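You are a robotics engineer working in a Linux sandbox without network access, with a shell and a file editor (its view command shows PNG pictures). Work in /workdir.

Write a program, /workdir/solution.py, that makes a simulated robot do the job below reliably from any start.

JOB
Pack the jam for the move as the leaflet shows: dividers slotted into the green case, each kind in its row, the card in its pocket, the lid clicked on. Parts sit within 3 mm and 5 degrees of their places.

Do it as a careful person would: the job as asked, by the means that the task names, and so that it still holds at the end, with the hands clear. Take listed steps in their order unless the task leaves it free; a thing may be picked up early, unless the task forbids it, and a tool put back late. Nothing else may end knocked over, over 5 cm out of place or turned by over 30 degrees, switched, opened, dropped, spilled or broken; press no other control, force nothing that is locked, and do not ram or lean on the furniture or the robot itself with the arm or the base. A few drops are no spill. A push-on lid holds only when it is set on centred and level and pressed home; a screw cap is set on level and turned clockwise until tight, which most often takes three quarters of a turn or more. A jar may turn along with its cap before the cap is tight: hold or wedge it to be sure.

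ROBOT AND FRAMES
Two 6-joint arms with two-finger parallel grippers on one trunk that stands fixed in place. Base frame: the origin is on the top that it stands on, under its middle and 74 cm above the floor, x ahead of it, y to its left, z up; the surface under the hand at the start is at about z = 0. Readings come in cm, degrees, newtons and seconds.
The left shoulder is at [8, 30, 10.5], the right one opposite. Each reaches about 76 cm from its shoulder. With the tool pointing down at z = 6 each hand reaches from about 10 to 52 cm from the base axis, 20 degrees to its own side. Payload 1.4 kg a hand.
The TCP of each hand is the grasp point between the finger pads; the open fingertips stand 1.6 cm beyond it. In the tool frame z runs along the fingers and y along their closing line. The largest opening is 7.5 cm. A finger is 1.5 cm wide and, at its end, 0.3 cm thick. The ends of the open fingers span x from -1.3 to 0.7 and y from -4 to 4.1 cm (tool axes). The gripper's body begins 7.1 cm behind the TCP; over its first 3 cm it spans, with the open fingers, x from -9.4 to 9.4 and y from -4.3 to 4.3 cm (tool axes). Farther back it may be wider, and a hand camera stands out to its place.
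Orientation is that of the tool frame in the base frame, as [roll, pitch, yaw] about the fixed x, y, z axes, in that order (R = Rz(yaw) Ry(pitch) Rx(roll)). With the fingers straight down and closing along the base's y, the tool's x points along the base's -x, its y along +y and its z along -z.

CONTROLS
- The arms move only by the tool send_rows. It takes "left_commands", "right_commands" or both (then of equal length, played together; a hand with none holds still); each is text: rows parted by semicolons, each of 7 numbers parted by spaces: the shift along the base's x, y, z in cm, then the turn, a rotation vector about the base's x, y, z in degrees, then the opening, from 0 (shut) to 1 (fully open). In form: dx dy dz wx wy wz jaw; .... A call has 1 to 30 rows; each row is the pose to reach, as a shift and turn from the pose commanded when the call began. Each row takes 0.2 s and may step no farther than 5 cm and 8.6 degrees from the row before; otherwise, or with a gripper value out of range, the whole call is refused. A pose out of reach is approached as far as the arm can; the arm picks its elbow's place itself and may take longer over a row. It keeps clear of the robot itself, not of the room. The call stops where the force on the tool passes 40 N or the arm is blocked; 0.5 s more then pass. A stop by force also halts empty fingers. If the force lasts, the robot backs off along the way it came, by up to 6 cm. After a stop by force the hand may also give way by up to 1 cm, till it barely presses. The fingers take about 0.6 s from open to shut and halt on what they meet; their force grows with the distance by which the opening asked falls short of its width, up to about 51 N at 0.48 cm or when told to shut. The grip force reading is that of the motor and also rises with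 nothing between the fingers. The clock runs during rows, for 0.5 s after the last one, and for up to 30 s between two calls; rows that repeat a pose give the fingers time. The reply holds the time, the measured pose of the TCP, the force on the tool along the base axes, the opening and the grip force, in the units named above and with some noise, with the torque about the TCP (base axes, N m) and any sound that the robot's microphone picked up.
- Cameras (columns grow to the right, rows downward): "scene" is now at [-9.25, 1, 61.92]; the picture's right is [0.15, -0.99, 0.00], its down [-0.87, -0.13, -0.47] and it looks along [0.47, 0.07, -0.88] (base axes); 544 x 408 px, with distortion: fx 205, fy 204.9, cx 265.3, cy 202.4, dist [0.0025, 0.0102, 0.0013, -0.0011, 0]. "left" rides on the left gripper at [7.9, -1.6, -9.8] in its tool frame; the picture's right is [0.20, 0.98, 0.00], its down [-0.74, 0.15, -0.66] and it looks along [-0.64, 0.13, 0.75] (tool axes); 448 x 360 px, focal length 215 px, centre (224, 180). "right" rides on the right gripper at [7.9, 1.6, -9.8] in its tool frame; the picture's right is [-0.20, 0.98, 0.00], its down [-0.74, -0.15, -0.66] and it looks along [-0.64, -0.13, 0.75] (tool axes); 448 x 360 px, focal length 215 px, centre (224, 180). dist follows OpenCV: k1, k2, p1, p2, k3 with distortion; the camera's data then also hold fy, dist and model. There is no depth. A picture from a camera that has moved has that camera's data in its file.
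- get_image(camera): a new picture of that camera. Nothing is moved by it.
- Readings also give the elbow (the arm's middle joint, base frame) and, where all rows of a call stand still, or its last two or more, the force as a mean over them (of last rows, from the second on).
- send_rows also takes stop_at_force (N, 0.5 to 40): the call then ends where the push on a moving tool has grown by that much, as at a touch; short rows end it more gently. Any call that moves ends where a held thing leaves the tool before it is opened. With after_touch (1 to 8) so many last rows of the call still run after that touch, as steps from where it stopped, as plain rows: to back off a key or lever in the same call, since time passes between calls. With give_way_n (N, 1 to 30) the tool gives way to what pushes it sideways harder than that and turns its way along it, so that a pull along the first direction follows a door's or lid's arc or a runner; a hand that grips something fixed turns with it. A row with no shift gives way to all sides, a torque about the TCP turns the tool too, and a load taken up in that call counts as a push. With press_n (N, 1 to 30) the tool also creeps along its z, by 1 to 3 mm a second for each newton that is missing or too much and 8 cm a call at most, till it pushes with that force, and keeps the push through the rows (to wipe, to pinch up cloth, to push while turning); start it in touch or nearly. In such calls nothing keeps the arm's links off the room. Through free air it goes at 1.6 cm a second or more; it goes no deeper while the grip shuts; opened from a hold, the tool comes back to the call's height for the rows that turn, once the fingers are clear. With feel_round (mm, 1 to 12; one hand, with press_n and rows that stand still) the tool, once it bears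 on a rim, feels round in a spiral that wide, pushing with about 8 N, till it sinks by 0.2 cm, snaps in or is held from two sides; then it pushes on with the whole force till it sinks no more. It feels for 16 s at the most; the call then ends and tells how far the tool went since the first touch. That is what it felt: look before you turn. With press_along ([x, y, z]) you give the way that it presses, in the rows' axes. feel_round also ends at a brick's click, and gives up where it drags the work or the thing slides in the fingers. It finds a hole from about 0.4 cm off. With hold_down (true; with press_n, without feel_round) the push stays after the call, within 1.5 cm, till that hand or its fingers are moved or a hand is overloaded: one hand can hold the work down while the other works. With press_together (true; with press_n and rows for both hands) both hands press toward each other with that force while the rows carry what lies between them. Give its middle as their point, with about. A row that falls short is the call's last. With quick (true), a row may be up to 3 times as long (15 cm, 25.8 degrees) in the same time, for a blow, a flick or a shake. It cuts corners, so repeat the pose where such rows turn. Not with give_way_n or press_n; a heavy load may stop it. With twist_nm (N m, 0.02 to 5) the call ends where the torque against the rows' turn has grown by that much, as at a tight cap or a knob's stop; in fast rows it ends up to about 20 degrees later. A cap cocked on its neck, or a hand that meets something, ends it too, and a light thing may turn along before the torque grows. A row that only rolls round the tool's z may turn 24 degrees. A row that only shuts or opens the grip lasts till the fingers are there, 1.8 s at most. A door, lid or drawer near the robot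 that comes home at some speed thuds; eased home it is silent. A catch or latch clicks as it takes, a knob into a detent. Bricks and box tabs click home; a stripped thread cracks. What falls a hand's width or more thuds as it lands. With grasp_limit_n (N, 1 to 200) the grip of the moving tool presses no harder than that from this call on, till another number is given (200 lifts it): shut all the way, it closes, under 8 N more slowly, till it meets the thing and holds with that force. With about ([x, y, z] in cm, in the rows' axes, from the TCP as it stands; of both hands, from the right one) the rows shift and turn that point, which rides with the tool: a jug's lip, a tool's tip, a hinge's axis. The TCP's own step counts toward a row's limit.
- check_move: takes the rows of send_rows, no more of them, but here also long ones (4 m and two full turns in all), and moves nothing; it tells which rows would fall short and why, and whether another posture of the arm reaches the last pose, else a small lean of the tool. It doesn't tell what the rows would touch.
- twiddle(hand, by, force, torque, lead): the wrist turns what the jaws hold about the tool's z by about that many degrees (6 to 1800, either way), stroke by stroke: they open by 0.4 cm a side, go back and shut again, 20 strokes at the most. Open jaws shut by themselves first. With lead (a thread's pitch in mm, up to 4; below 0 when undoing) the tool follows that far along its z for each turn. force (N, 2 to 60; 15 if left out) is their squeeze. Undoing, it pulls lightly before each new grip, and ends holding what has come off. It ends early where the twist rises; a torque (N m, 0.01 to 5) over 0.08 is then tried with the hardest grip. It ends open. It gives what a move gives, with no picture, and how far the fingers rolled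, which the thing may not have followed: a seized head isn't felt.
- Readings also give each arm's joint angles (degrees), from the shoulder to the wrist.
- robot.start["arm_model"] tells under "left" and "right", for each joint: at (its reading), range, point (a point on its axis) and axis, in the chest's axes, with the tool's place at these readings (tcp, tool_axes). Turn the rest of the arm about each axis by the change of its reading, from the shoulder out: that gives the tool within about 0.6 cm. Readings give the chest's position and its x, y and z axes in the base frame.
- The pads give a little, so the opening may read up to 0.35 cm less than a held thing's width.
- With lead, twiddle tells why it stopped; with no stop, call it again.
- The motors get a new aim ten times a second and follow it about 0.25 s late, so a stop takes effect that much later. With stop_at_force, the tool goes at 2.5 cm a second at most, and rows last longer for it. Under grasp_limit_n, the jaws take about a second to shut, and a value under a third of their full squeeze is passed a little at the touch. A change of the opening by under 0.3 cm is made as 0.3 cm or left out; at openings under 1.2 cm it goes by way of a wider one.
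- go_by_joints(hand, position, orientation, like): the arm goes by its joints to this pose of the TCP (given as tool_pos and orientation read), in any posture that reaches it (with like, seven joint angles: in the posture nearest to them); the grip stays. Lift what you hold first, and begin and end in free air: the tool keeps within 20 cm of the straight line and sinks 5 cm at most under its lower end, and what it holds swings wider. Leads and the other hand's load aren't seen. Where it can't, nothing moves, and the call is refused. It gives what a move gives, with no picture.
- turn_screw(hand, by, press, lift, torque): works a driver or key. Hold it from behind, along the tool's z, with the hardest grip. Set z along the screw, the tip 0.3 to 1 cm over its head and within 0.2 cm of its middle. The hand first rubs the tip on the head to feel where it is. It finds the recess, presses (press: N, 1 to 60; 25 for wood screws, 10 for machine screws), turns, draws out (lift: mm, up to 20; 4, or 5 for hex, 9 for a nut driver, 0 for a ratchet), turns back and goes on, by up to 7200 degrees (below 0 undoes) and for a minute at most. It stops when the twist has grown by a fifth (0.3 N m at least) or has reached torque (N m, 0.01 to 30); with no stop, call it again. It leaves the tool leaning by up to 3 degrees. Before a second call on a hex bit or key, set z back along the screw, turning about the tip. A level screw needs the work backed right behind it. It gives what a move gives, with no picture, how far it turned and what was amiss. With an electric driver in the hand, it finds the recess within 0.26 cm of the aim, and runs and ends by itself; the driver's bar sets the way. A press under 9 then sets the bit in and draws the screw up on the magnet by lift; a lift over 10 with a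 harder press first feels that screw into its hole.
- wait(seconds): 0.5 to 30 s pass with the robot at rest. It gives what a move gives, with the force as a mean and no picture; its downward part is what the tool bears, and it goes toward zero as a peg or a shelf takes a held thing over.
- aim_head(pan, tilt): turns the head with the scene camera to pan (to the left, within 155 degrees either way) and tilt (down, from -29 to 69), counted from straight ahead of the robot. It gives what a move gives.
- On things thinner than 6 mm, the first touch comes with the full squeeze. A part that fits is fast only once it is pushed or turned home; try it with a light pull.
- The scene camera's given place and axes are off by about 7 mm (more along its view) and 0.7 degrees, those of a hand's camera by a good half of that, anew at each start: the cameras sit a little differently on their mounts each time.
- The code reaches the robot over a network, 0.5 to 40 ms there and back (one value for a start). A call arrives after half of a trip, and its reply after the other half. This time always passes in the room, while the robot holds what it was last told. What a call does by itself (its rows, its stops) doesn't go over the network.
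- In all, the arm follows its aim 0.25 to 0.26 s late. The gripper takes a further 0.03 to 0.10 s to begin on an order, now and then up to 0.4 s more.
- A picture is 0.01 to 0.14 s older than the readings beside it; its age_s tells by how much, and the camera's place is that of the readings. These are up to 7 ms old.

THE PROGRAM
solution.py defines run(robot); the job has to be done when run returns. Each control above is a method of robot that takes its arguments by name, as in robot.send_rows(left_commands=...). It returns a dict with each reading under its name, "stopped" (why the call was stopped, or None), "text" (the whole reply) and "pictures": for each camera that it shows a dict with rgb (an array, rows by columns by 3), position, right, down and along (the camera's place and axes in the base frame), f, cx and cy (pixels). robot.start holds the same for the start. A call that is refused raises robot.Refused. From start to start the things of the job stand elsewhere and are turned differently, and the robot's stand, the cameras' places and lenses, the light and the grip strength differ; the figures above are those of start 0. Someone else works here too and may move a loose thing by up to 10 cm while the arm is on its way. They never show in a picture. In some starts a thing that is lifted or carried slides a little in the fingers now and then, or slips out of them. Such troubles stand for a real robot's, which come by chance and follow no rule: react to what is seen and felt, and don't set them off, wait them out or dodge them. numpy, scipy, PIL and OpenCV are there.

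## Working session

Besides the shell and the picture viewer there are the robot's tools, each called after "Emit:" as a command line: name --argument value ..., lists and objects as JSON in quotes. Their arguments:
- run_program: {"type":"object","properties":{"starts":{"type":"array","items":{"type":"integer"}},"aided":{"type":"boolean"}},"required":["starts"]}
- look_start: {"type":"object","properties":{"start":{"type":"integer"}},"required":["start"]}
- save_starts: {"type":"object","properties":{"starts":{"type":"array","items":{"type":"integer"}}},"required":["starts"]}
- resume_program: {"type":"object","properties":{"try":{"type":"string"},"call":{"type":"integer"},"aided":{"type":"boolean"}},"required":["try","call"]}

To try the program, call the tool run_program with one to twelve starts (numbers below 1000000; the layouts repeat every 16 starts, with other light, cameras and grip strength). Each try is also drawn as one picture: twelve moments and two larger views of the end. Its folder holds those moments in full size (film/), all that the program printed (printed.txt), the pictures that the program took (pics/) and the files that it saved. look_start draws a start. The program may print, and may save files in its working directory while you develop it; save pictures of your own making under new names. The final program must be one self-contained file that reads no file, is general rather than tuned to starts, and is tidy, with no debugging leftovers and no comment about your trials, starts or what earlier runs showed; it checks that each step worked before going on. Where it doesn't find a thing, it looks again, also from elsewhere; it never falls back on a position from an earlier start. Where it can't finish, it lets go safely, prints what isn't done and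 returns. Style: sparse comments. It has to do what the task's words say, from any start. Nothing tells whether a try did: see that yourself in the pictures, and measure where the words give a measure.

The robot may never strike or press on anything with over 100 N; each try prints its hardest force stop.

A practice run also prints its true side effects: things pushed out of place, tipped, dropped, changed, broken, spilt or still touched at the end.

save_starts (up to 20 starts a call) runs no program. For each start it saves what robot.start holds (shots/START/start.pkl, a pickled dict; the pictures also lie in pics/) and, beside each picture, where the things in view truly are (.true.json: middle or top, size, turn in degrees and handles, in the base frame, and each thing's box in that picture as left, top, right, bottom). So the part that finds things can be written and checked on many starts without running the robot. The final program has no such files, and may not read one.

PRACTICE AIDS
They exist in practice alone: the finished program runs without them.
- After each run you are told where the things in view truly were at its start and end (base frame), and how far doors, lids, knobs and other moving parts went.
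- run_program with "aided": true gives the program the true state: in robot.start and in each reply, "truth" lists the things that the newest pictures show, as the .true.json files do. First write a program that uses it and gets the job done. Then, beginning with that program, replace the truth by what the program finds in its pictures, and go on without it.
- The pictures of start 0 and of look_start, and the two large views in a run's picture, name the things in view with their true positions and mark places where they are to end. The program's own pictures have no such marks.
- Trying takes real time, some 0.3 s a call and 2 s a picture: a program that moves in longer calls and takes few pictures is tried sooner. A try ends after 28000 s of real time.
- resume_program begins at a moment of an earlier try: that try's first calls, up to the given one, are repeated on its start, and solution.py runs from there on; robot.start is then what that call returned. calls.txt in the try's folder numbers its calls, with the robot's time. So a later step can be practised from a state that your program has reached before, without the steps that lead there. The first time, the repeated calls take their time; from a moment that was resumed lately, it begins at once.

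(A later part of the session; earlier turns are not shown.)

```bash
cd /workdir; cat src/survey.py; sed -n 1,132p src/job.py; sed -n 720,744p src/job.py
```

```text
    # The scene camera

    def scene_pictures(self):
        pictures = []
        for pan in (50, -50, 0):
            self.note(self.robot.aim_head(pan=pan, tilt=58))
            pictures.append(self.picture('scene'))
            pictures[-1].T = pictures[-1].T @ self.head
            self.mask_arms(pictures[-1])
        return pictures

    def mask_arms(self, pic):
        cube = np.array([(x, y, z) for x in (-1, 1) for y in (-1, 1) for z in (-1, 1)]) * 0.75
        pieces = [([UP * 2], 5), ([UP * 2, (-10, 0, 35)], 2.5)]
        for arm in self.arms:
            hand, radii, links, thickness = arm.spheres(arm.q, arm.width)
            pieces += [([arm.chain.base + UP * 3, links[0]], thickness), (links[:5], thickness),
                       (links[5:10], thickness), ([links[9], hand[radii.argmax()]], thickness), (hand, 2)]
        for centres, radius in pieces:
            points = apply(inv(pic.T), (np.array(centres)[:, None] + cube * radius).reshape(-1, 3))
            if points[:, 2].min() > 3:
                pic.hide(points, 1)

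    def table_grid(self, step):
        x, y = np.meshgrid(np.arange(*self.DEPTH, step), np.arange(-90, 90, step), indexing='ij')
        return np.stack([x, y, 0 * x], -1)

    def plan_view(self, pictures, key, grid):
        """A colour at the grid's points: the mean of the pictures that show them, else nan."""
        total = count = 0
        for pic in pictures:
            uv = pic.pixels(grid)
            seen = pic.shows(uv)
            total, count = total + key(pic.sample(uv)) * seen, count + seen
        return np.where(count > 0, total / np.maximum(count, 1), np.nan)

    def find_table(self, pictures):
        """Its sides are where the wood ends; the leaflet's foot is a straight step from wood to pale card."""
        grid = self.table_grid(0.5)
        wood = np.nan_to_num(self.plan_view(pictures, lambda c: ramp(chroma(c)[1], -0.13, -0.22), grid), nan=0.5)
        across = cv2.blur(wood, (80, 1))
        step = cv2.blur(np.roll(across, 3, 0) - np.roll(across, -3, 0), (1, 3))
        i, j = np.unravel_index(np.where(np.abs(grid[..., 0] - 48) < 13, step, -1).argmax(), step.shape)
        sides = np.convolve(wood[i + 4:i + 16].mean(0), np.r_[[1] * 10, [-1] * 89, [1] * 10], 'same')
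        j = np.where(np.abs(np.arange(len(sides)) - j) < 40, sides, -np.inf).argmax()
        self.leaflet = grid[i, j, 0] - 0.5, grid[i, j, 1], 23.0
        tint, span = self.plan_view(pictures, lambda c: chroma(c)[1], grid), 2 * self.WIDTH
        step = np.clip(np.nan_to_num(tint[:, 6:] - tint[:, :-6]), -0.12, 0.12).mean(0)
        self.sides = grid[0, 3 + (step[span:] - step[:-span]).argmax(), 1] + np.array([0, self.WIDTH])

    def on_table(self, points, margin=0.0):
        limits = np.c_[self.DEPTH, self.sides]
        return ((points[..., :2] > limits[0] + margin) & (points[..., :2] < limits[1] - margin)).all(-1)

    def in_the_open(self, pic, points):
        """Whether points are over the table and not behind the leaflet."""
        x, y, half = self.leaflet
        foot = pic.on_plane(pic.pixels(points), 0.0)
        behind = (points[..., 0] > x - 2) & (np.abs(points[..., 1] - y) < half - 3 + 0.15 * (foot[..., 0] - x))
        return self.on_table(points) & ~behind

    def seeds(self, pictures, key, height, size):
        grid = self.table_grid(0.5) + UP * height
        amount = np.nan_to_num(self.plan_view(pictures, key, grid)) * self.in_the_open(pictures[-1], grid)
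        amount = cv2.GaussianBlur(amount, (0, 0), size)
        for _ in range(3):
            point = grid.reshape(-1, 3)[amount.argmax()]
            amount *= norm(grid - point) > 8
            yield point[:2]

    def without_known(self, pictures):
        """The pictures with everything masked that has been accounted for."""
        pictures = [copy.deepcopy(pic) for pic in pictures]
        for pic in pictures:
            for thing in self.present():
                points = apply(inv(pic.T) @ thing.T, thing.hull)
                if points[:, 2].min() > 10 and thing is not self.rack:
                    pic.hide(points, 1)
        return pictures

    def best_view(self, pictures, thing):
        """The picture that shows a thing best; of equal ones, the latest."""
        views = [p.pixels(apply(thing.T, thing.skin)) for p in pictures]
        return pictures[np.argmax([p.shows(uv, 10).sum() - norm(uv - p.centre).mean() / 300 + 0.01 * i
                                   for i, (p, uv) in enumerate(zip(pictures, views))])]

    def hidden(self, pictures, thing):
        pic = self.best_view(pictures, thing)
        return pic.shows(pic.pixels(apply(thing.T, thing.skin))).mean() < 0.9

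    def gone(self, pictures, thing):
        pic = self.best_view(pictures, thing)
        score = self.search(pic, thing, thing.T, 1.5, 0.3, (-3, 0, 3))[0]
        return score < self.MARKS[thing.name][-1] and not self.hidden(pictures, thing)

    def seek(self, pictures, thing):
        """Finds an upright thing where its colour shows, or near where it was last."""
        key, height, size, period, enough = self.MARKS[thing.name]
        last, turns, best = thing.T, np.arange(0, period, 7.5), (enough, None)
        pictures = self.without_known(pictures)
        seeds = list(self.seeds(pictures, key, height, size))
        if thing.seen:
            seeds += [last[:2, 3] + (x, y) for x in (-8, 0, 8) for y in (-8, 0, 8)]
            turns = heading(last) + np.arange(-45, 46, 7.5)
        for seed in seeds:
            thing.stand(flat(*seed), (1, 1, 4))
            pic = self.best_view(pictures, thing)
            spot = self.search(pic, thing, thing.T, 4.2, 0.6, turns, 30)[1]
            score, spot = self.search(pic, thing, spot, 0.9, 0.3, np.arange(-6, 7, 2), 30)
            if score > best[0]:
                best = score, spot @ flat(*self.scene_fit(pic, thing, spot).x)
        thing.stand(last if best[1] is None else best[1], (0.7, 0.7, 3))
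        thing.known = best[1] is not None
        thing.seen |= thing.known

    def scene_fit(self, pic, thing, spot):
        def place(y):
            return inv(pic.T) @ spot @ flat(*y)

        return Fit(pic, lambda y, _: self.outlines(pic, thing, place(y)), place, np.diag([0.3, 0.3, 16]), (3, 2))

    def pocket_evidence(self, pic):
        """For each side of the case, how much green shows where a pocket would stand out."""
        pocket = np.array([(x, y, z) for x in range(-3, 4) for y, z in ((-10.6, 2.8), (-10.5, 1.5), (-10.2, 2.9))])
        T, evidence = inv(pic.T) @ self.case.T, np.zeros(4)
        for side in range(4):
            uv = pic.project(apply(T @ flat(0, 0, 90 * side), pocket))
            bare = np.isinf(self.case.shapes[0].depth(T @ flat(0, 0, 90 * side + 180), pic.rays(uv)))
            evidence[side] = ((green(pic.sample(uv[:, None])[:, 0]) - 0.55) * (bare & pic.shows(uv))).sum()
        return evidence

    def turn_to_pocket(self, evidence):
        self.pocket = self.pocket + evidence
        self.belief.x[self.case.slot[2]] += 90 * self.pocket.argmax()
        self.pocket = np.roll(self.pocket, -self.pocket.argmax())

    def calibrate_head(self, pictures):
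        """How the scene camera sits on the head, from the case as the hands have measured it."""
        x, prior = np.zeros(6), np.diag([0.7, 0.7, 1.2, 0.7, 0.7, 0.7]) ** 2
        for pic in pictures:
            def place(y):
                return inv(pic.T @ twist(x + y)) @ self.case.T

            fit = Fit(pic, lambda y, _: self.outlines(pic, self.case, place(y)), place, prior, (10, 6, 3, 2))
            if fit.share > 0.5:
                x, prior = x + fit.x, fit.cov + np.diag([0.1] * 3 + [0.15] * 3) ** 2
        return twist(x)

    def cap_scores(self, pic, key, grid):
        """How much each point looks like the middle of a cap that ends on its far side."""
        image = key(pic.rgb).astype(np.float32)
        away = (grid - pic.T[:3, 3]) * [1, 1, 0]
        away /= norm(away)[..., None] + 1e-6
        side = np.cross(UP, away)

        def ring(radius, angles):
            uv = [pic.pixels(grid + radius * (np.cos(a) * away + np.sin(a) * side)) for a in np.radians(angles)]
            seen = np.array([pic.shows(u) for u in uv])
            total = (np.array([pic.sample(u, image) for u in uv]) * seen).sum(0)
            return total / np.maximum(seen.sum(0), 1), seen.mean(0)

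        inside, seen = ring(1.65, range(0, 360, 30))
        outside, seen_outside = ring(2.85, range(-100, 101, 25))
        return (0.8 * inside + 0.2 * ring(0, [0])[0] - outside) * (seen > 0.7) * (seen_outside > 0.6)

    def find_jars(self, pictures):
        grid = self.table_grid(0.4) + UP * JAR_TOP
        allowed = self.in_the_open(pictures[-1], grid)
        for thing in [self.case] + self.plates:
            if thing in self.present():
                allowed &= distance(grid - UP * 4.5, thing.T, thing.bulk[0]) > 1.5
        for name, key in KINDS.items():
            score = np.max([self.cap_scores(pic, key, grid) for pic in pictures], 0) * allowed
            for jar in sorted((j for j in self.jars if j.name == name and not j.carrier), key=lambda j: not j.seen):
                if not jar.seen and score.max() > 0.75:
                    jar.stand(flat(*grid.reshape(-1, 3)[score.argmax(), :2]), (0.8, 0.8, 1))
                    jar.seen = True
                away = norm(grid[..., :2] - jar.xy)
                if jar.known and not self.hidden(pictures, jar) and (score * (away < 2)).max() < 0.5:
                    jar.lose()
                score *= (away > 4.4) | (not jar.known)

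    def find_case(self, pictures):
        self.pocket = np.zeros(4)
        self.seek(pictures, self.case)
        if self.case.known:
            self.turn_to_pocket(sum(self.pocket_evidence(pic) for pic in pictures))

    def survey(self, pictures):
        """Checks the things that are known and seeks those that must be upright."""
        stocked = any(plate.carrier is self.rack for plate in self.plates)
        for thing in [self.case] + [self.rack] * stocked + [self.lid] * (not self.lid.carrier):
            if thing.known and self.gone(pictures, thing):
                thing.lose()
            if not (thing.known or thing is self.lid and thing.seen):
                self.seek(pictures, thing)
        self.find_jars(pictures[-3:])
        self.find_jars(pictures)
        for thing in self.jars:
            if not thing.seen:
                self.seek(pictures, thing)


# ---------------------------------------------------------------- handling

class Grips:
    """Ways to hold a thing: poses of the pads in its frame, and the turns that leave the thing alike.

    The fingers close along its y, or from edge to edge in the directions `across`: then gently, and the
    last `sink` of the way may be barred by what it lies on.
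    """

    def __init__(self, name, points, width, opening, leans, best=None, across=None):
        sides = [np.eye(3)] if across is None else spin(1, across) @ spin(0, 90)
        ways = list(itertools.product(sides, points, leans))
        pads = np.array([pose(side @ spin(1, -lean) @ DOWN, point) for side, point, lean in ways])
        if best is None:
            cost = 4 - np.tanh(apply(inv(pads), [UP * BULK[name][0][2] / 2])[:, 0, 0] / 2)
            cost += 0 if across is None else np.array([(lean / 22) ** 4 for _, _, lean in ways])
        else:
            cost = ((np.array(leans) - best) / 20) ** 2
        body = apply(pads, Arm.BODY[:, :3] - PAD)
        free = (distance(body, np.eye(4), BULK[name][0]) - Arm.BODY[:, 3]).min(1) > 0.5
        self.pads, self.tool, self.cost = pads[free], pads[free] @ pose(p=-PAD), cost[free]
        self.width, self.opening, self.usual = width, opening, best is not None
        self.squeeze, self.sink = (200, 0.0) if across is None else (8, 1.1)
        self.turns = flat(0, 0, np.arange(0, 360, 15 if name in KINDS else 180))

    def at(self, T, tool=None):
        """Tool poses, by turn and grip, for the thing at poses T."""
        return T[..., None, None, :, :] @ self.turns[:, None] @ (self.tool if tool is None else tool)


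def all_grips(name):
    """The usual grips from above come first; the others are for a thing that lies askew."""
    leans, round_about, aslant = range(-15, 36, 5), range(0, 360, 20), range(-30, 46, 15)
    if name == 'lid':
        return [Grips(name, [(0, 0, 4.5)], 1.6, 4.0, leans, 0)]
    if name == 'card':
        return [Grips(name, [(2, 0, 6)], 0.3, 2.0, leans, -8),
                Grips(name, patch((-2, 2), (1.2, 5.6)), 0.3, 2.0, round_about),
                Grips(name, [(0, 0, 2.4)], 6.4, 7.5, aslant, across=(90, -90))]
    if name in KINDS:
        return [Grips(name, [(0, 0, 6.3)], 4.5, 6.2, range(-15, 56, 5), 5),
                Grips(name, [(0, 0, 6.3)], 4.5, 5.2, range(-30, 31, 10)),
                Grips(name, [(0, 0, 3.0)], 4.9, 6.6, range(40, 321, 10))]
    return [Grips(name, [(-1.3, 0, 3.3)], 0.3, 2.0, leans, -5),
            Grips(name, patch((-7.3, -5.5, 5.5, 7.3), (1.1, 3.3)), 0.3, 2.0, round_about),
            Grips(name, patch((-7, -5, 5, 7), [2.2]), 4.4, 5.8, aslant, across=(0, 180))]


GRIPS = {name: all_grips(name) for name in WEIGHTS}


def usual(thing):
    return GRIPS[thing.name][0]


def release(width):
    """An opening that just lets go of a width."""
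    return max(width + 0.7, 1.4)


class Site:
    """A place for a thing: it comes from the height `clear` and meets the mouth at `entry`, `lead` aside."""

    def __init__(self, carrier, local, entry=0.0, clear=JAR_TOP, lead=0.0, cant=0):
        self.carrier, self.local, self.entry, self.clear, self.cant = carrier, local, entry, clear, cant
        self.seat = local[2, 3] if carrier else 0.0
        self.lead, self.thing, self.tries = np.array([0, lead]), None, 0

    @property
    def T(self):
        return self.carrier.T @ self.local if self.carrier else self.local


class Packer(World):
    VIEWS = [(0, 14, 0, 0), (-3, 13, 5, 60), (-2, 12, 0, 100), (-6, 16, 25, 0),
             (4, 13, -15, 0), (-3, 13, 5, -60), (-2, 12, 0, -100)]
    VIEWS_OF_STRAYS = [(0, 16, 0, 100), (-2, 16, 5, 50), (2, 16, 0, 0), (-2, 16, 5, -50), (0, 16, 0, -100)]
    ASIDES = [(0, 0), (0, 0), (0, -0.15), (0, 0.15), (0.15, 0), (-0.15, 0), (0.15, 0.2), (-0.15, 0.2),
              (0.3, 0), (-0.3, 0), (0, 0.3), (0.15, -0.2), (-0.15, -0.2)]

    # Getting to know the arms

    def view(self, arm, spot, back, height, lean, turn):
        """Joint angles from which the hand's camera sees a spot, as near to the wish as they can be."""
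        away = spot - arm.chain.base[:2]
        bearing = np.degrees(np.arctan2(away[1], away[0]))
        for pull in range(0, 30, 3):
            T = flat(*spot, bearing) @ flat(max(15 - norm(away), 0) - pull, 0, turn * max(1 - pull / 25, 0.2))
            q, more = arm.solve_leaning(T @ pose(spin(1, -lean) @ DOWN, (-back, 0, height)), np.zeros(3), 5)
            if more < 25 and arm.clearance(q) > 3.5:
                return q
        raise Trouble('the %s hand cannot get a view' % arm.name)

    def calibrate(self, arm):
        """Learns the arm's errors from views of the case."""
        seen = 0
        for wish in self.VIEWS:
            arm.travel(self.view(arm, self.case.xy, *wish))
            pic = arm.look()
            fit, accept = self.measure(pic, self.case, (12, 6, 3, 2, 2))
            if fit.share < 0.5 or not seen:
                self.belief.loosen(self.case.slot, np.multiply((1, 1, 3), seen > 0))
                start = self.search(pic, self.case, self.case.T, 6, 0.5, range(-12, 13, 3))[1]
                fit, accept = self.measure(pic, self.case, (20, 12, 6, 3, 2, 2), start)
            if fit.share > 0.5 and fit.count > 35:
                accept()
                self.turn_to_pocket(self.pocket_evidence(pic))
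                seen += 1
        arm.park()
        return seen > 3

    def calibrate_arms(self):
        """A calibration counts only if the scene camera finds the case unmoved after it; returns its last pictures."""
        belief, waiting, spot = self.belief, list(self.arms), self.case.xy
        for _ in range(6):
            prior = belief.save()
            done = self.case.known and self.calibrate(waiting[0])
            learnt, pictures = belief.save(), self.scene_pictures()
            self.seek(pictures, self.case)
            last, spot = spot, self.case.xy
            if done and self.case.known and norm(spot - last) < 1:
                belief.restore(learnt)
                waiting.pop(0)
            else:
                belief.restore(prior)
                self.find_case(pictures)
            if not waiting:
                return pictures
        raise Trouble('the case is not found')

        for plate, place in zip(plates, places):
            yield [plate], [Site(case, place @ shift(z=FLOOR), RIM, RIM)]
        yield plates[4:], [Site(case, flat(0, POCKET, 0, FLOOR), 3.1, RIM, -0.15, 13)]
        for name, row in zip(KINDS, (CELL, 0, -CELL)):
            yield ([jar for jar in self.jars if jar.name == name],
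                   [Site(case, flat(x, row, 0, FLOOR), RIM, FLOOR + JAR_TOP) for x in (-CELL, 0, CELL)])
        yield [self.lid], [Site(case, flat(0, 0, 0, LID_SEAT), RIM + 0.3, FLOOR + JAR_TOP)]

    def prepare(self):
        for arm in self.arms:
            arm.calibrate_camera()
        before = self.scene_pictures()
        self.find_table(before)
        self.find_case(before)
        for arm in self.arms:
            arm.park()
        pictures = self.calibrate_arms()
        self.head = self.calibrate_head(pictures)
        for pic in before + pictures:
            pic.T = pic.T @ self.head
        self.find_table(pictures)
        self.survey(before + pictures)
        if not all(thing.known for thing in self.things):
            self.look_around()
```

```bash
cd /workdir; cat src/world.py; diff old/src_039/job.py src/job.py
```

```text
# ---------------------------------------------------------------- finding things

class World:
    # What a thing is sought by: a colour, its height, the size of its patch, the turn it repeats at, a pass mark.
    MARKS = {'case': (green, 3, 9, 90, 0.3), 'rack': (blue, 4, 6, 360, 0.25), 'lid': (green, 4.5, 3, 180, 0.4),
             **{name: (key, 4, 3, 360, 0.45) for name, key in KINDS.items()}}
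    DEPTH, WIDTH = (-6, 70), 125

    def __init__(self, robot):
        self.robot, self.belief, self.heard = robot, Belief(), ''
        self.arms = [Arm(self, name) for name in ('left', 'right')]
        self.case, self.rack, self.lid = (Thing(self.belief, name) for name in ('case', 'rack', 'lid'))
        self.plates = [Thing(self.belief, name) for name in ['white divider'] * 2 + ['blue divider'] * 2 + ['card']]
        for i, plate in enumerate(self.plates):
            plate.ride(self.rack, shift(0, 6 - 3 * i, RACK_FLOOR))
        self.jars = [Thing(self.belief, name) for name in KINDS for _ in range(3)]
        self.things = [self.case, self.rack, self.lid] + self.plates + self.jars
        self.leaflet, self.sides = (46.0, 0.0, 70.0), (-90.0, 90.0)
        self.head, self.pocket = np.eye(4), np.zeros(4)

    def note(self, reply):
        self.heard += str(reply.get('heard') or '')
        for arm in self.arms:
            arm.read(reply)

    def picture(self, camera):
        return Picture(self.robot.get_image(camera=camera)['pictures'][camera])

    @property
    def veiled(self):
        """Whether the case is seen through the lid."""
        return self.lid.carrier in (self.case, *self.arms)

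    def present(self):
        return [t for t in self.things if t.known and (t.carrier not in self.things or t.carrier.known)]

    def room(self, points, ignore=(), arm=None):
        """Distance of points from the table, the fixtures, the things and the other arm."""
        x, y, half = self.leaflet
        blocks = [(np.eye(4), (0, 0, 10, 5.5)), (shift(-1), (0, 0, 70, 4)),
                  (shift(x, y) @ pose(spin(1, 25)) @ shift(15), (15, half, 36, 0))]
        for base in (pose(p=a.chain.base) for a in self.arms):
            blocks += [(base, (3.6, 10, 6.5, 0)), (shift(z=5.5) @ base, (0, 0, 4.5, 5))]
        blocks += [(t.T, block) for t in self.present() if t not in ignore for block in t.bulk]
        if self.case.known:
            walls = self.case.T @ flat(0, 0, np.arange(0, 360, 90)) @ shift(y=9.1)
            blocks += [(T, (9.5, 0.45, RIM, 0)) for T in walls] + [(self.case.T, (9, 9, FLOOR, 0))]
        room = points[..., 2]
        for T, block in blocks:
            room = np.minimum(room, distance(points, T, block))
        for other in self.arms:
            if arm and other is not arm:
                hand, radii, links, thickness = other.spheres(other.q, other.width)
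                centres = np.vstack([hand[radii > 1.5], links])
                sizes = np.r_[radii[radii > 1.5], [thickness] * len(links)]
                room = np.minimum(room, (norm(points[..., None, :] - centres) - sizes - 1).min(-1))
        return room

    def outlines(self, pic, thing, T, close=False):
        """Edges of a thing at pose T in the camera, less those that other things cover or blur."""
        own = [t for t in self.things if t is thing or t.carrier is thing]
        others = [t for t in self.present() if t not in own and norm(t.xy - thing.xy) < 30]
        near = [(t, shape, T @ inv(thing.T) @ t.T if t in own else inv(pic.T) @ t.T)
                for t in own + others for shape in t.shapes]
        groups, shown = [], own[1:] if thing is self.rack else [thing]
        if self.veiled or not pic.arm:
            shown += [t for t in own[1:] if t in self.jars]
        elif thing is self.case:
            shown += [t for t in own[1:] if t in self.plates[:4]]
        for _, shape, Ts in [n for n in near if n[0] in shown]:
            for key, points, n in shape.outline(pic, Ts, close):
                P = apply(Ts, points)
                uv, free = pic.project(P), np.ones(len(P), bool)
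                rays = pic.rays(np.vstack([uv - 2.5 * n, uv + 2.5 * n]))
                for _, other, To in near:
                    if other is not shape or To is not Ts:
                        depth = other.depth(To, rays).reshape(2, -1).min(0)
                        free &= other.clear | (depth > (1e9 if other.key is key else P[:, 2] - 0.05))
                groups.append((key, apply(inv(T), P[free]), n[free]))
        return groups

    def measure(self, pic, thing, reaches=(8, 4, 2, 2), start=None):
        """Fits a thing on the table in a hand's picture; returns the fit and a way to accept it."""
        arm, belief = pic.arm, self.belief
        x = belief.x[arm.slot]
        camera = arm.T @ arm.mount
        G = np.zeros((9, len(belief.x)))
        G[:6, arm.slot] = gap(camera, arm.chain.fk(arm.true_q(x + np.eye(len(x)) * 1e-3)) @ arm.mount).T * 1e3
        G[6:, thing.slot] = np.eye(3)
        prior = G @ belief.P @ G.T + np.diag([0.03] * 3 + [0.2, 0.2, 0.08] + [0.01] * 3) ** 2
        at = belief.x[thing.slot]

        def place(y):
            return inv(moved(camera, y[:6])) @ flat(*(at + y[6:]))

        def accept():
            belief.update(G, prior, fit)
            pic.T = thing.T @ inv(place(fit.x))

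        first = None if start is None else np.r_[np.zeros(6), start[:2, 3] - at[:2], wrap(heading(start) - at[2])]
        fit = Fit(pic, lambda y, close: self.outlines(pic, thing, place(y), close), place, prior, reaches, first)
        return fit, accept

    def refit(self, pic, thing, pivot, sigma, reaches=(8, 4, 2, 2), guess=np.zeros(6)):
        """Fits a thing on its carrier, free to shift and to turn about `pivot` in its own axes."""
        start = inv(pic.T) @ thing.T

        def change(y):
            return pose(p=pivot) @ twist(guess + y) @ pose(p=-pivot)

        fit = Fit(pic, lambda y, close: self.outlines(pic, thing, start @ change(y), close),
                  lambda y: start @ change(y), np.diag(np.square(sigma)), reaches)
        return fit, inv(thing.carrier.T if thing.carrier else np.eye(4)) @ thing.T @ change(fit.x)

    def search(self, pic, thing, around, span, step, turns, least=12):
        """The spot near `around` where the thing's colour best stops at its outline, and a score."""
        offsets = np.arange(-span, span + 1e-6, step)
        grid = np.stack(np.meshgrid(offsets, offsets, [0]), -1).reshape(-1, 1, 3)
        if thing in self.jars:
            return self.match(pic, thing, around, grid)
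        margin = int(np.ceil(0.6 * step * pic.f[0] / norm(around[:3, 3] + 4 * UP - pic.T[:3, 3])))
        disc = cv2.getStructuringElement(cv2.MORPH_ELLIPSE, (2 * margin + 1,) * 2)
        best, images = (-1.0, around), {}
        for turn in turns:
            T = around @ flat(0, 0, turn)
            total, count = np.zeros(len(grid)), np.zeros(len(grid))
            for key, points, n in self.outlines(pic, thing, inv(pic.T) @ T):
                if key in (bright, hue, jam) or not len(points):
                    continue
                if key not in images:
                    image = cv2.GaussianBlur(key(pic.rgb).astype(np.float32), (0, 0), 0.3 * margin)
                    images[key] = cv2.dilate(image, disc), image
                P = apply(T, points)
                edge = pic.pixels(P + grid)
                outside = pic.pixels(pic.on_plane(pic.pixels(P) + (margin + 1.5) * n, P[:, 2]) + grid)
                seen = pic.shows(edge) & pic.shows(outside)
                total += ((pic.sample(edge, images[key][0]) - pic.sample(outside, images[key][1])) * seen).sum(1)
                count += seen.sum(1)
            score = total / np.maximum(count, max(0.8 * count[len(grid) // 2], least))
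            if score.max() > best[0]:
                best = score.max(), pose(p=grid[score.argmax(), 0]) @ T
        return best

    def match(self, pic, jar, around, grid):
        """As search, by areas: the cap has its colour, and the body stands out from the table."""
        window = np.stack(np.meshgrid(*[np.linspace(-5.2, 5.2, 27)] * 2, [0]), -1).reshape(-1, 3)
        middle = apply(around, jar.middle)
        window = window @ Rotation.align_vectors([middle - pic.T[:3, 3]], [UP])[0].as_matrix().T
        uv = pic.pixels(middle + 2 * window)
        if pic.shows(uv).sum() < 30:
            return 0.0, around
        table = np.median(hue(pic.sample(uv[pic.shows(uv), None])), 0)
        image = np.dstack([jar.shapes[0].key(pic.rgb), ramp(norm(hue(pic.rgb) - table), 0.2, 0.45)]).astype(np.float32)
        depths = jar.shapes[0].depths(inv(pic.T) @ around, pic.rays(pic.pixels(middle + window)))
        cap, whole = depths[:, 1] < depths[:, 0], np.isfinite(depths.min(1))
        about = cv2.dilate(whole.reshape(27, 27).astype(np.uint8), np.ones((5, 5))).ravel() > whole
        parts = np.stack([cap, whole & ~cap, about], 1) * 1.0
        uv = pic.pixels(middle + window + grid)
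        seen = pic.shows(uv)
        count = np.maximum(seen @ parts, 0.6 * parts.sum(0) + 1)
        colour, odd = (np.moveaxis(pic.sample(uv, image), -1, 0) * seen) @ parts / count
        score = np.minimum(colour[:, 0], 0.5 * (colour @ [1, -0.3, -1] + odd @ [0, 1, -0.7]))
        return score.max(), pose(p=grid[score.argmax(), 0]) @ around
113a114,132
>     def calibrate_arms(self):
>         """A calibration counts only if the scene camera finds the case unmoved after it; returns its last pictures."""
>         belief, waiting, spot = self.belief, list(self.arms), self.case.xy
>         for _ in range(6):
>             prior = belief.save()
>             done = self.case.known and self.calibrate(waiting[0])
>             learnt, pictures = belief.save(), self.scene_pictures()
>             self.seek(pictures, self.case)
>             last, spot = spot, self.case.xy
>             if done and self.case.known and norm(spot - last) < 1:
>                 belief.restore(learnt)
>                 waiting.pop(0)
>             else:
>                 belief.restore(prior)
>                 self.find_case(pictures)
>             if not waiting:
>                 return pictures
>         raise Trouble('the case is not found')
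> 
216c235
<             behind, onward = (((middle - apply(thing.T, thing.skin)) @ way).max() + 1) * jar, np.inf
---
>             behind, onward = (((middle - apply(thing.T, thing.hull)) @ way).max() + 1) * jar, np.inf
717,722c736
<         for arm in self.arms:
<             if not (self.case.known and self.calibrate(arm)):
<                 self.find_case(self.scene_pictures())
<                 if not (self.case.known and self.calibrate(arm)):
<                     raise Trouble('the case is not found')
<         pictures = self.scene_pictures()
---
>         pictures = self.calibrate_arms()
```

```bash
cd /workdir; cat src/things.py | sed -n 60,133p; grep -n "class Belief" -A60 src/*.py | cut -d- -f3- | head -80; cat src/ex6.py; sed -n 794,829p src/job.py
```

```text
class Belief:
    """One Gaussian over the arms' errors and the places of the things on the table."""

    def __init__(self):
        self.x, self.P = np.zeros(0), np.zeros((0, 0))

    def add(self, mean, sigma):
        slot = len(self.x) + np.arange(len(mean))
        self.x, self.P = np.r_[self.x, mean], np.pad(self.P, (0, len(mean)))
        self.loosen(slot, sigma)
        return slot

    def save(self):
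        return self.x.copy(), self.P.copy()

    def restore(self, saved):
        self.x, self.P = saved

    def loosen(self, slot, sigma):
        self.P[slot, slot] += np.square(sigma)

    def fade(self, slot, keep, sigma):
        self.x[slot] *= keep
        self.P[slot] *= keep
        self.P[:, slot] *= keep
        self.loosen(slot, np.multiply(sigma, np.sqrt(1 - keep ** 2)))

    def update(self, G, prior, fit):
        gain = self.P @ G.T @ np.linalg.inv(prior)
        self.x = self.x + gain @ fit.x
        self.P = self.P - gain @ (prior - fit.cov) @ gain.T
        self.P = (self.P + self.P.T) / 2


class Table:
    name, T = 'table', np.eye(4)


class Thing:
    """Stands on the table, or rides at `local` on a carrier: the rack, the case, a hand, or the Table if askew."""

    def __init__(self, belief, name):
        self.belief, self.name, self.shapes, self.bulk = belief, name, SHAPES[name], BULK[name]
        self.skin, self.hull = skin(self.bulk[0]), np.vstack([skin(block) for block in self.bulk])
        self.middle = UP * self.bulk[-1][2] / 2
        self.slot = belief.add(np.zeros(3), np.ones(3))
        self.carrier, self.local = None, None
        self.known = self.seen = self.ready = False

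    @property
    def T(self):
        return self.carrier.T @ self.local if self.carrier else flat(*self.belief.x[self.slot])

    @property
    def xy(self):
        return apply(self.T, self.middle)[:2]

    @property
    def bottom(self):
        return apply(self.T, self.skin)[:, 2].min()

    def stand(self, spot, sigma):
        self.belief.fade(self.slot, 0.0, sigma)
        self.belief.x[self.slot] = spot[0, 3], spot[1, 3], heading(spot)
        self.carrier, self.known = None, True

    def ride(self, carrier, local):
        self.carrier, self.local, self.known = carrier, local, True

    def lose(self):
        self.stand(flat(*self.xy, heading(self.T)), (3, 3, 20))
        self.known, self.seen = False, True
src/things.py:62:class Belief:
    """One Gaussian over the arms' errors and the places of the things on the table."""

    def __init__(self):
        self.x, self.P = np.zeros(0), np.zeros((0, 0))

    def add(self, mean, sigma):
        slot = len(self.x) + np.arange(len(mean))
        self.x, self.P = np.r_[self.x, mean], np.pad(self.P, (0, len(mean)))
        self.loosen(slot, sigma)
        return slot

    def save(self):
        return self.x.copy(), self.P.copy()

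    def restore(self, saved):
        self.x, self.P = saved

    def loosen(self, slot, sigma):
        self.P[slot, slot] += np.square(sigma)

    def fade(self, slot, keep, sigma):
        self.x[slot] *= keep
        self.P[slot] *= keep
        self.P[:, slot] *= keep
        self.loosen(slot, np.multiply(sigma, np.sqrt(1 - keep ** 2)))

    def update(self, G, prior, fit):
        gain = self.P @ G.T @ np.linalg.inv(prior)
        self.x = self.x + gain @ fit.x
        self.P = self.P - gain @ (prior - fit.cov) @ gain.T
        self.P = (self.P + self.P.T) / 2


class Table:
    name, T = 'table', np.eye(4)


class Thing:
    """Stands on the table, or rides at `local` on a carrier: the rack, the case, a hand, or the Table if askew."""

    def __init__(self, belief, name):
        self.belief, self.name, self.shapes, self.bulk = belief, name, SHAPES[name], BULK[name]
        self.skin, self.hull = skin(self.bulk[0]), np.vstack([skin(block) for block in self.bulk])
        self.middle = UP * self.bulk[-1][2] / 2
        self.slot = belief.add(np.zeros(3), np.ones(3))
        self.carrier, self.local = None, None
        self.known = self.seen = self.ready = False

    @property
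    def T(self):
        return self.carrier.T @ self.local if self.carrier else flat(*self.belief.x[self.slot])

    @property
    def xy(self):
        return apply(self.T, self.middle)[:2]

    @property
    def bottom(self):
        return apply(self.T, self.skin)[:, 2].min()

def body(w):
    hook(World, 'survey', report)
    steps = list(w.steps())
    try:
        if RESUME:
            for things, sites in steps:
                for site in sites: site.thing = next((t for t in things if t.carrier is w.case and norm(t.T[:2, 3] - site.T[:2, 3]) < 1 and abs(wrap(heading(t.T) - heading(site.T))) < 45), None)
            Packer.prepare = lambda w: None
        w.pack(steps)
    except (Trouble, w.robot.Refused) as e: print('GIVE UP', e)
    finally:
        w.finish(); w.scene_pictures(); final(w)
RESUME = None
def run(robot): debug_run(robot, body, RESUME)
    def pack(self, steps):
        self.prepare()
        contents = [site for _, sites in steps[:-1] for site in sites]
        for _ in range(3):
            if not all(site.thing for site in contents):
                for step in steps[:-1]:
                    self.fill(*step)
                self.review(contents)
        for step in steps:
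            self.fill(*step)

    def finish(self):
        """Sets down whatever a hand still holds, and clears the hands."""
        for arm in self.arms:
            with contextlib.suppress(Trouble, self.robot.Refused):
                stopover = arm.held and self.stopover_for_load(arm, [])
                if stopover:
                    self.put(arm, stopover)
            with contextlib.suppress(Trouble, self.robot.Refused):
                if arm.held:
                    arm.line(shift(z=-arm.held.bottom) @ arm.T, PAD, 0.5)
                    arm.drop()
                self.rise(arm, 10.0)
                arm.park()


def run(robot):
    packer = Packer(robot)
    steps = list(packer.steps())
    try:
        packer.pack(steps)
    except (Trouble, robot.Refused) as trouble:
        missing = [things[0].name for things, sites in steps for site in sites if not site.thing]
        print('Stopped: %s. Not in place: %s.' % (trouble, ', '.join(missing)))
    finally:
        packer.finish()
```

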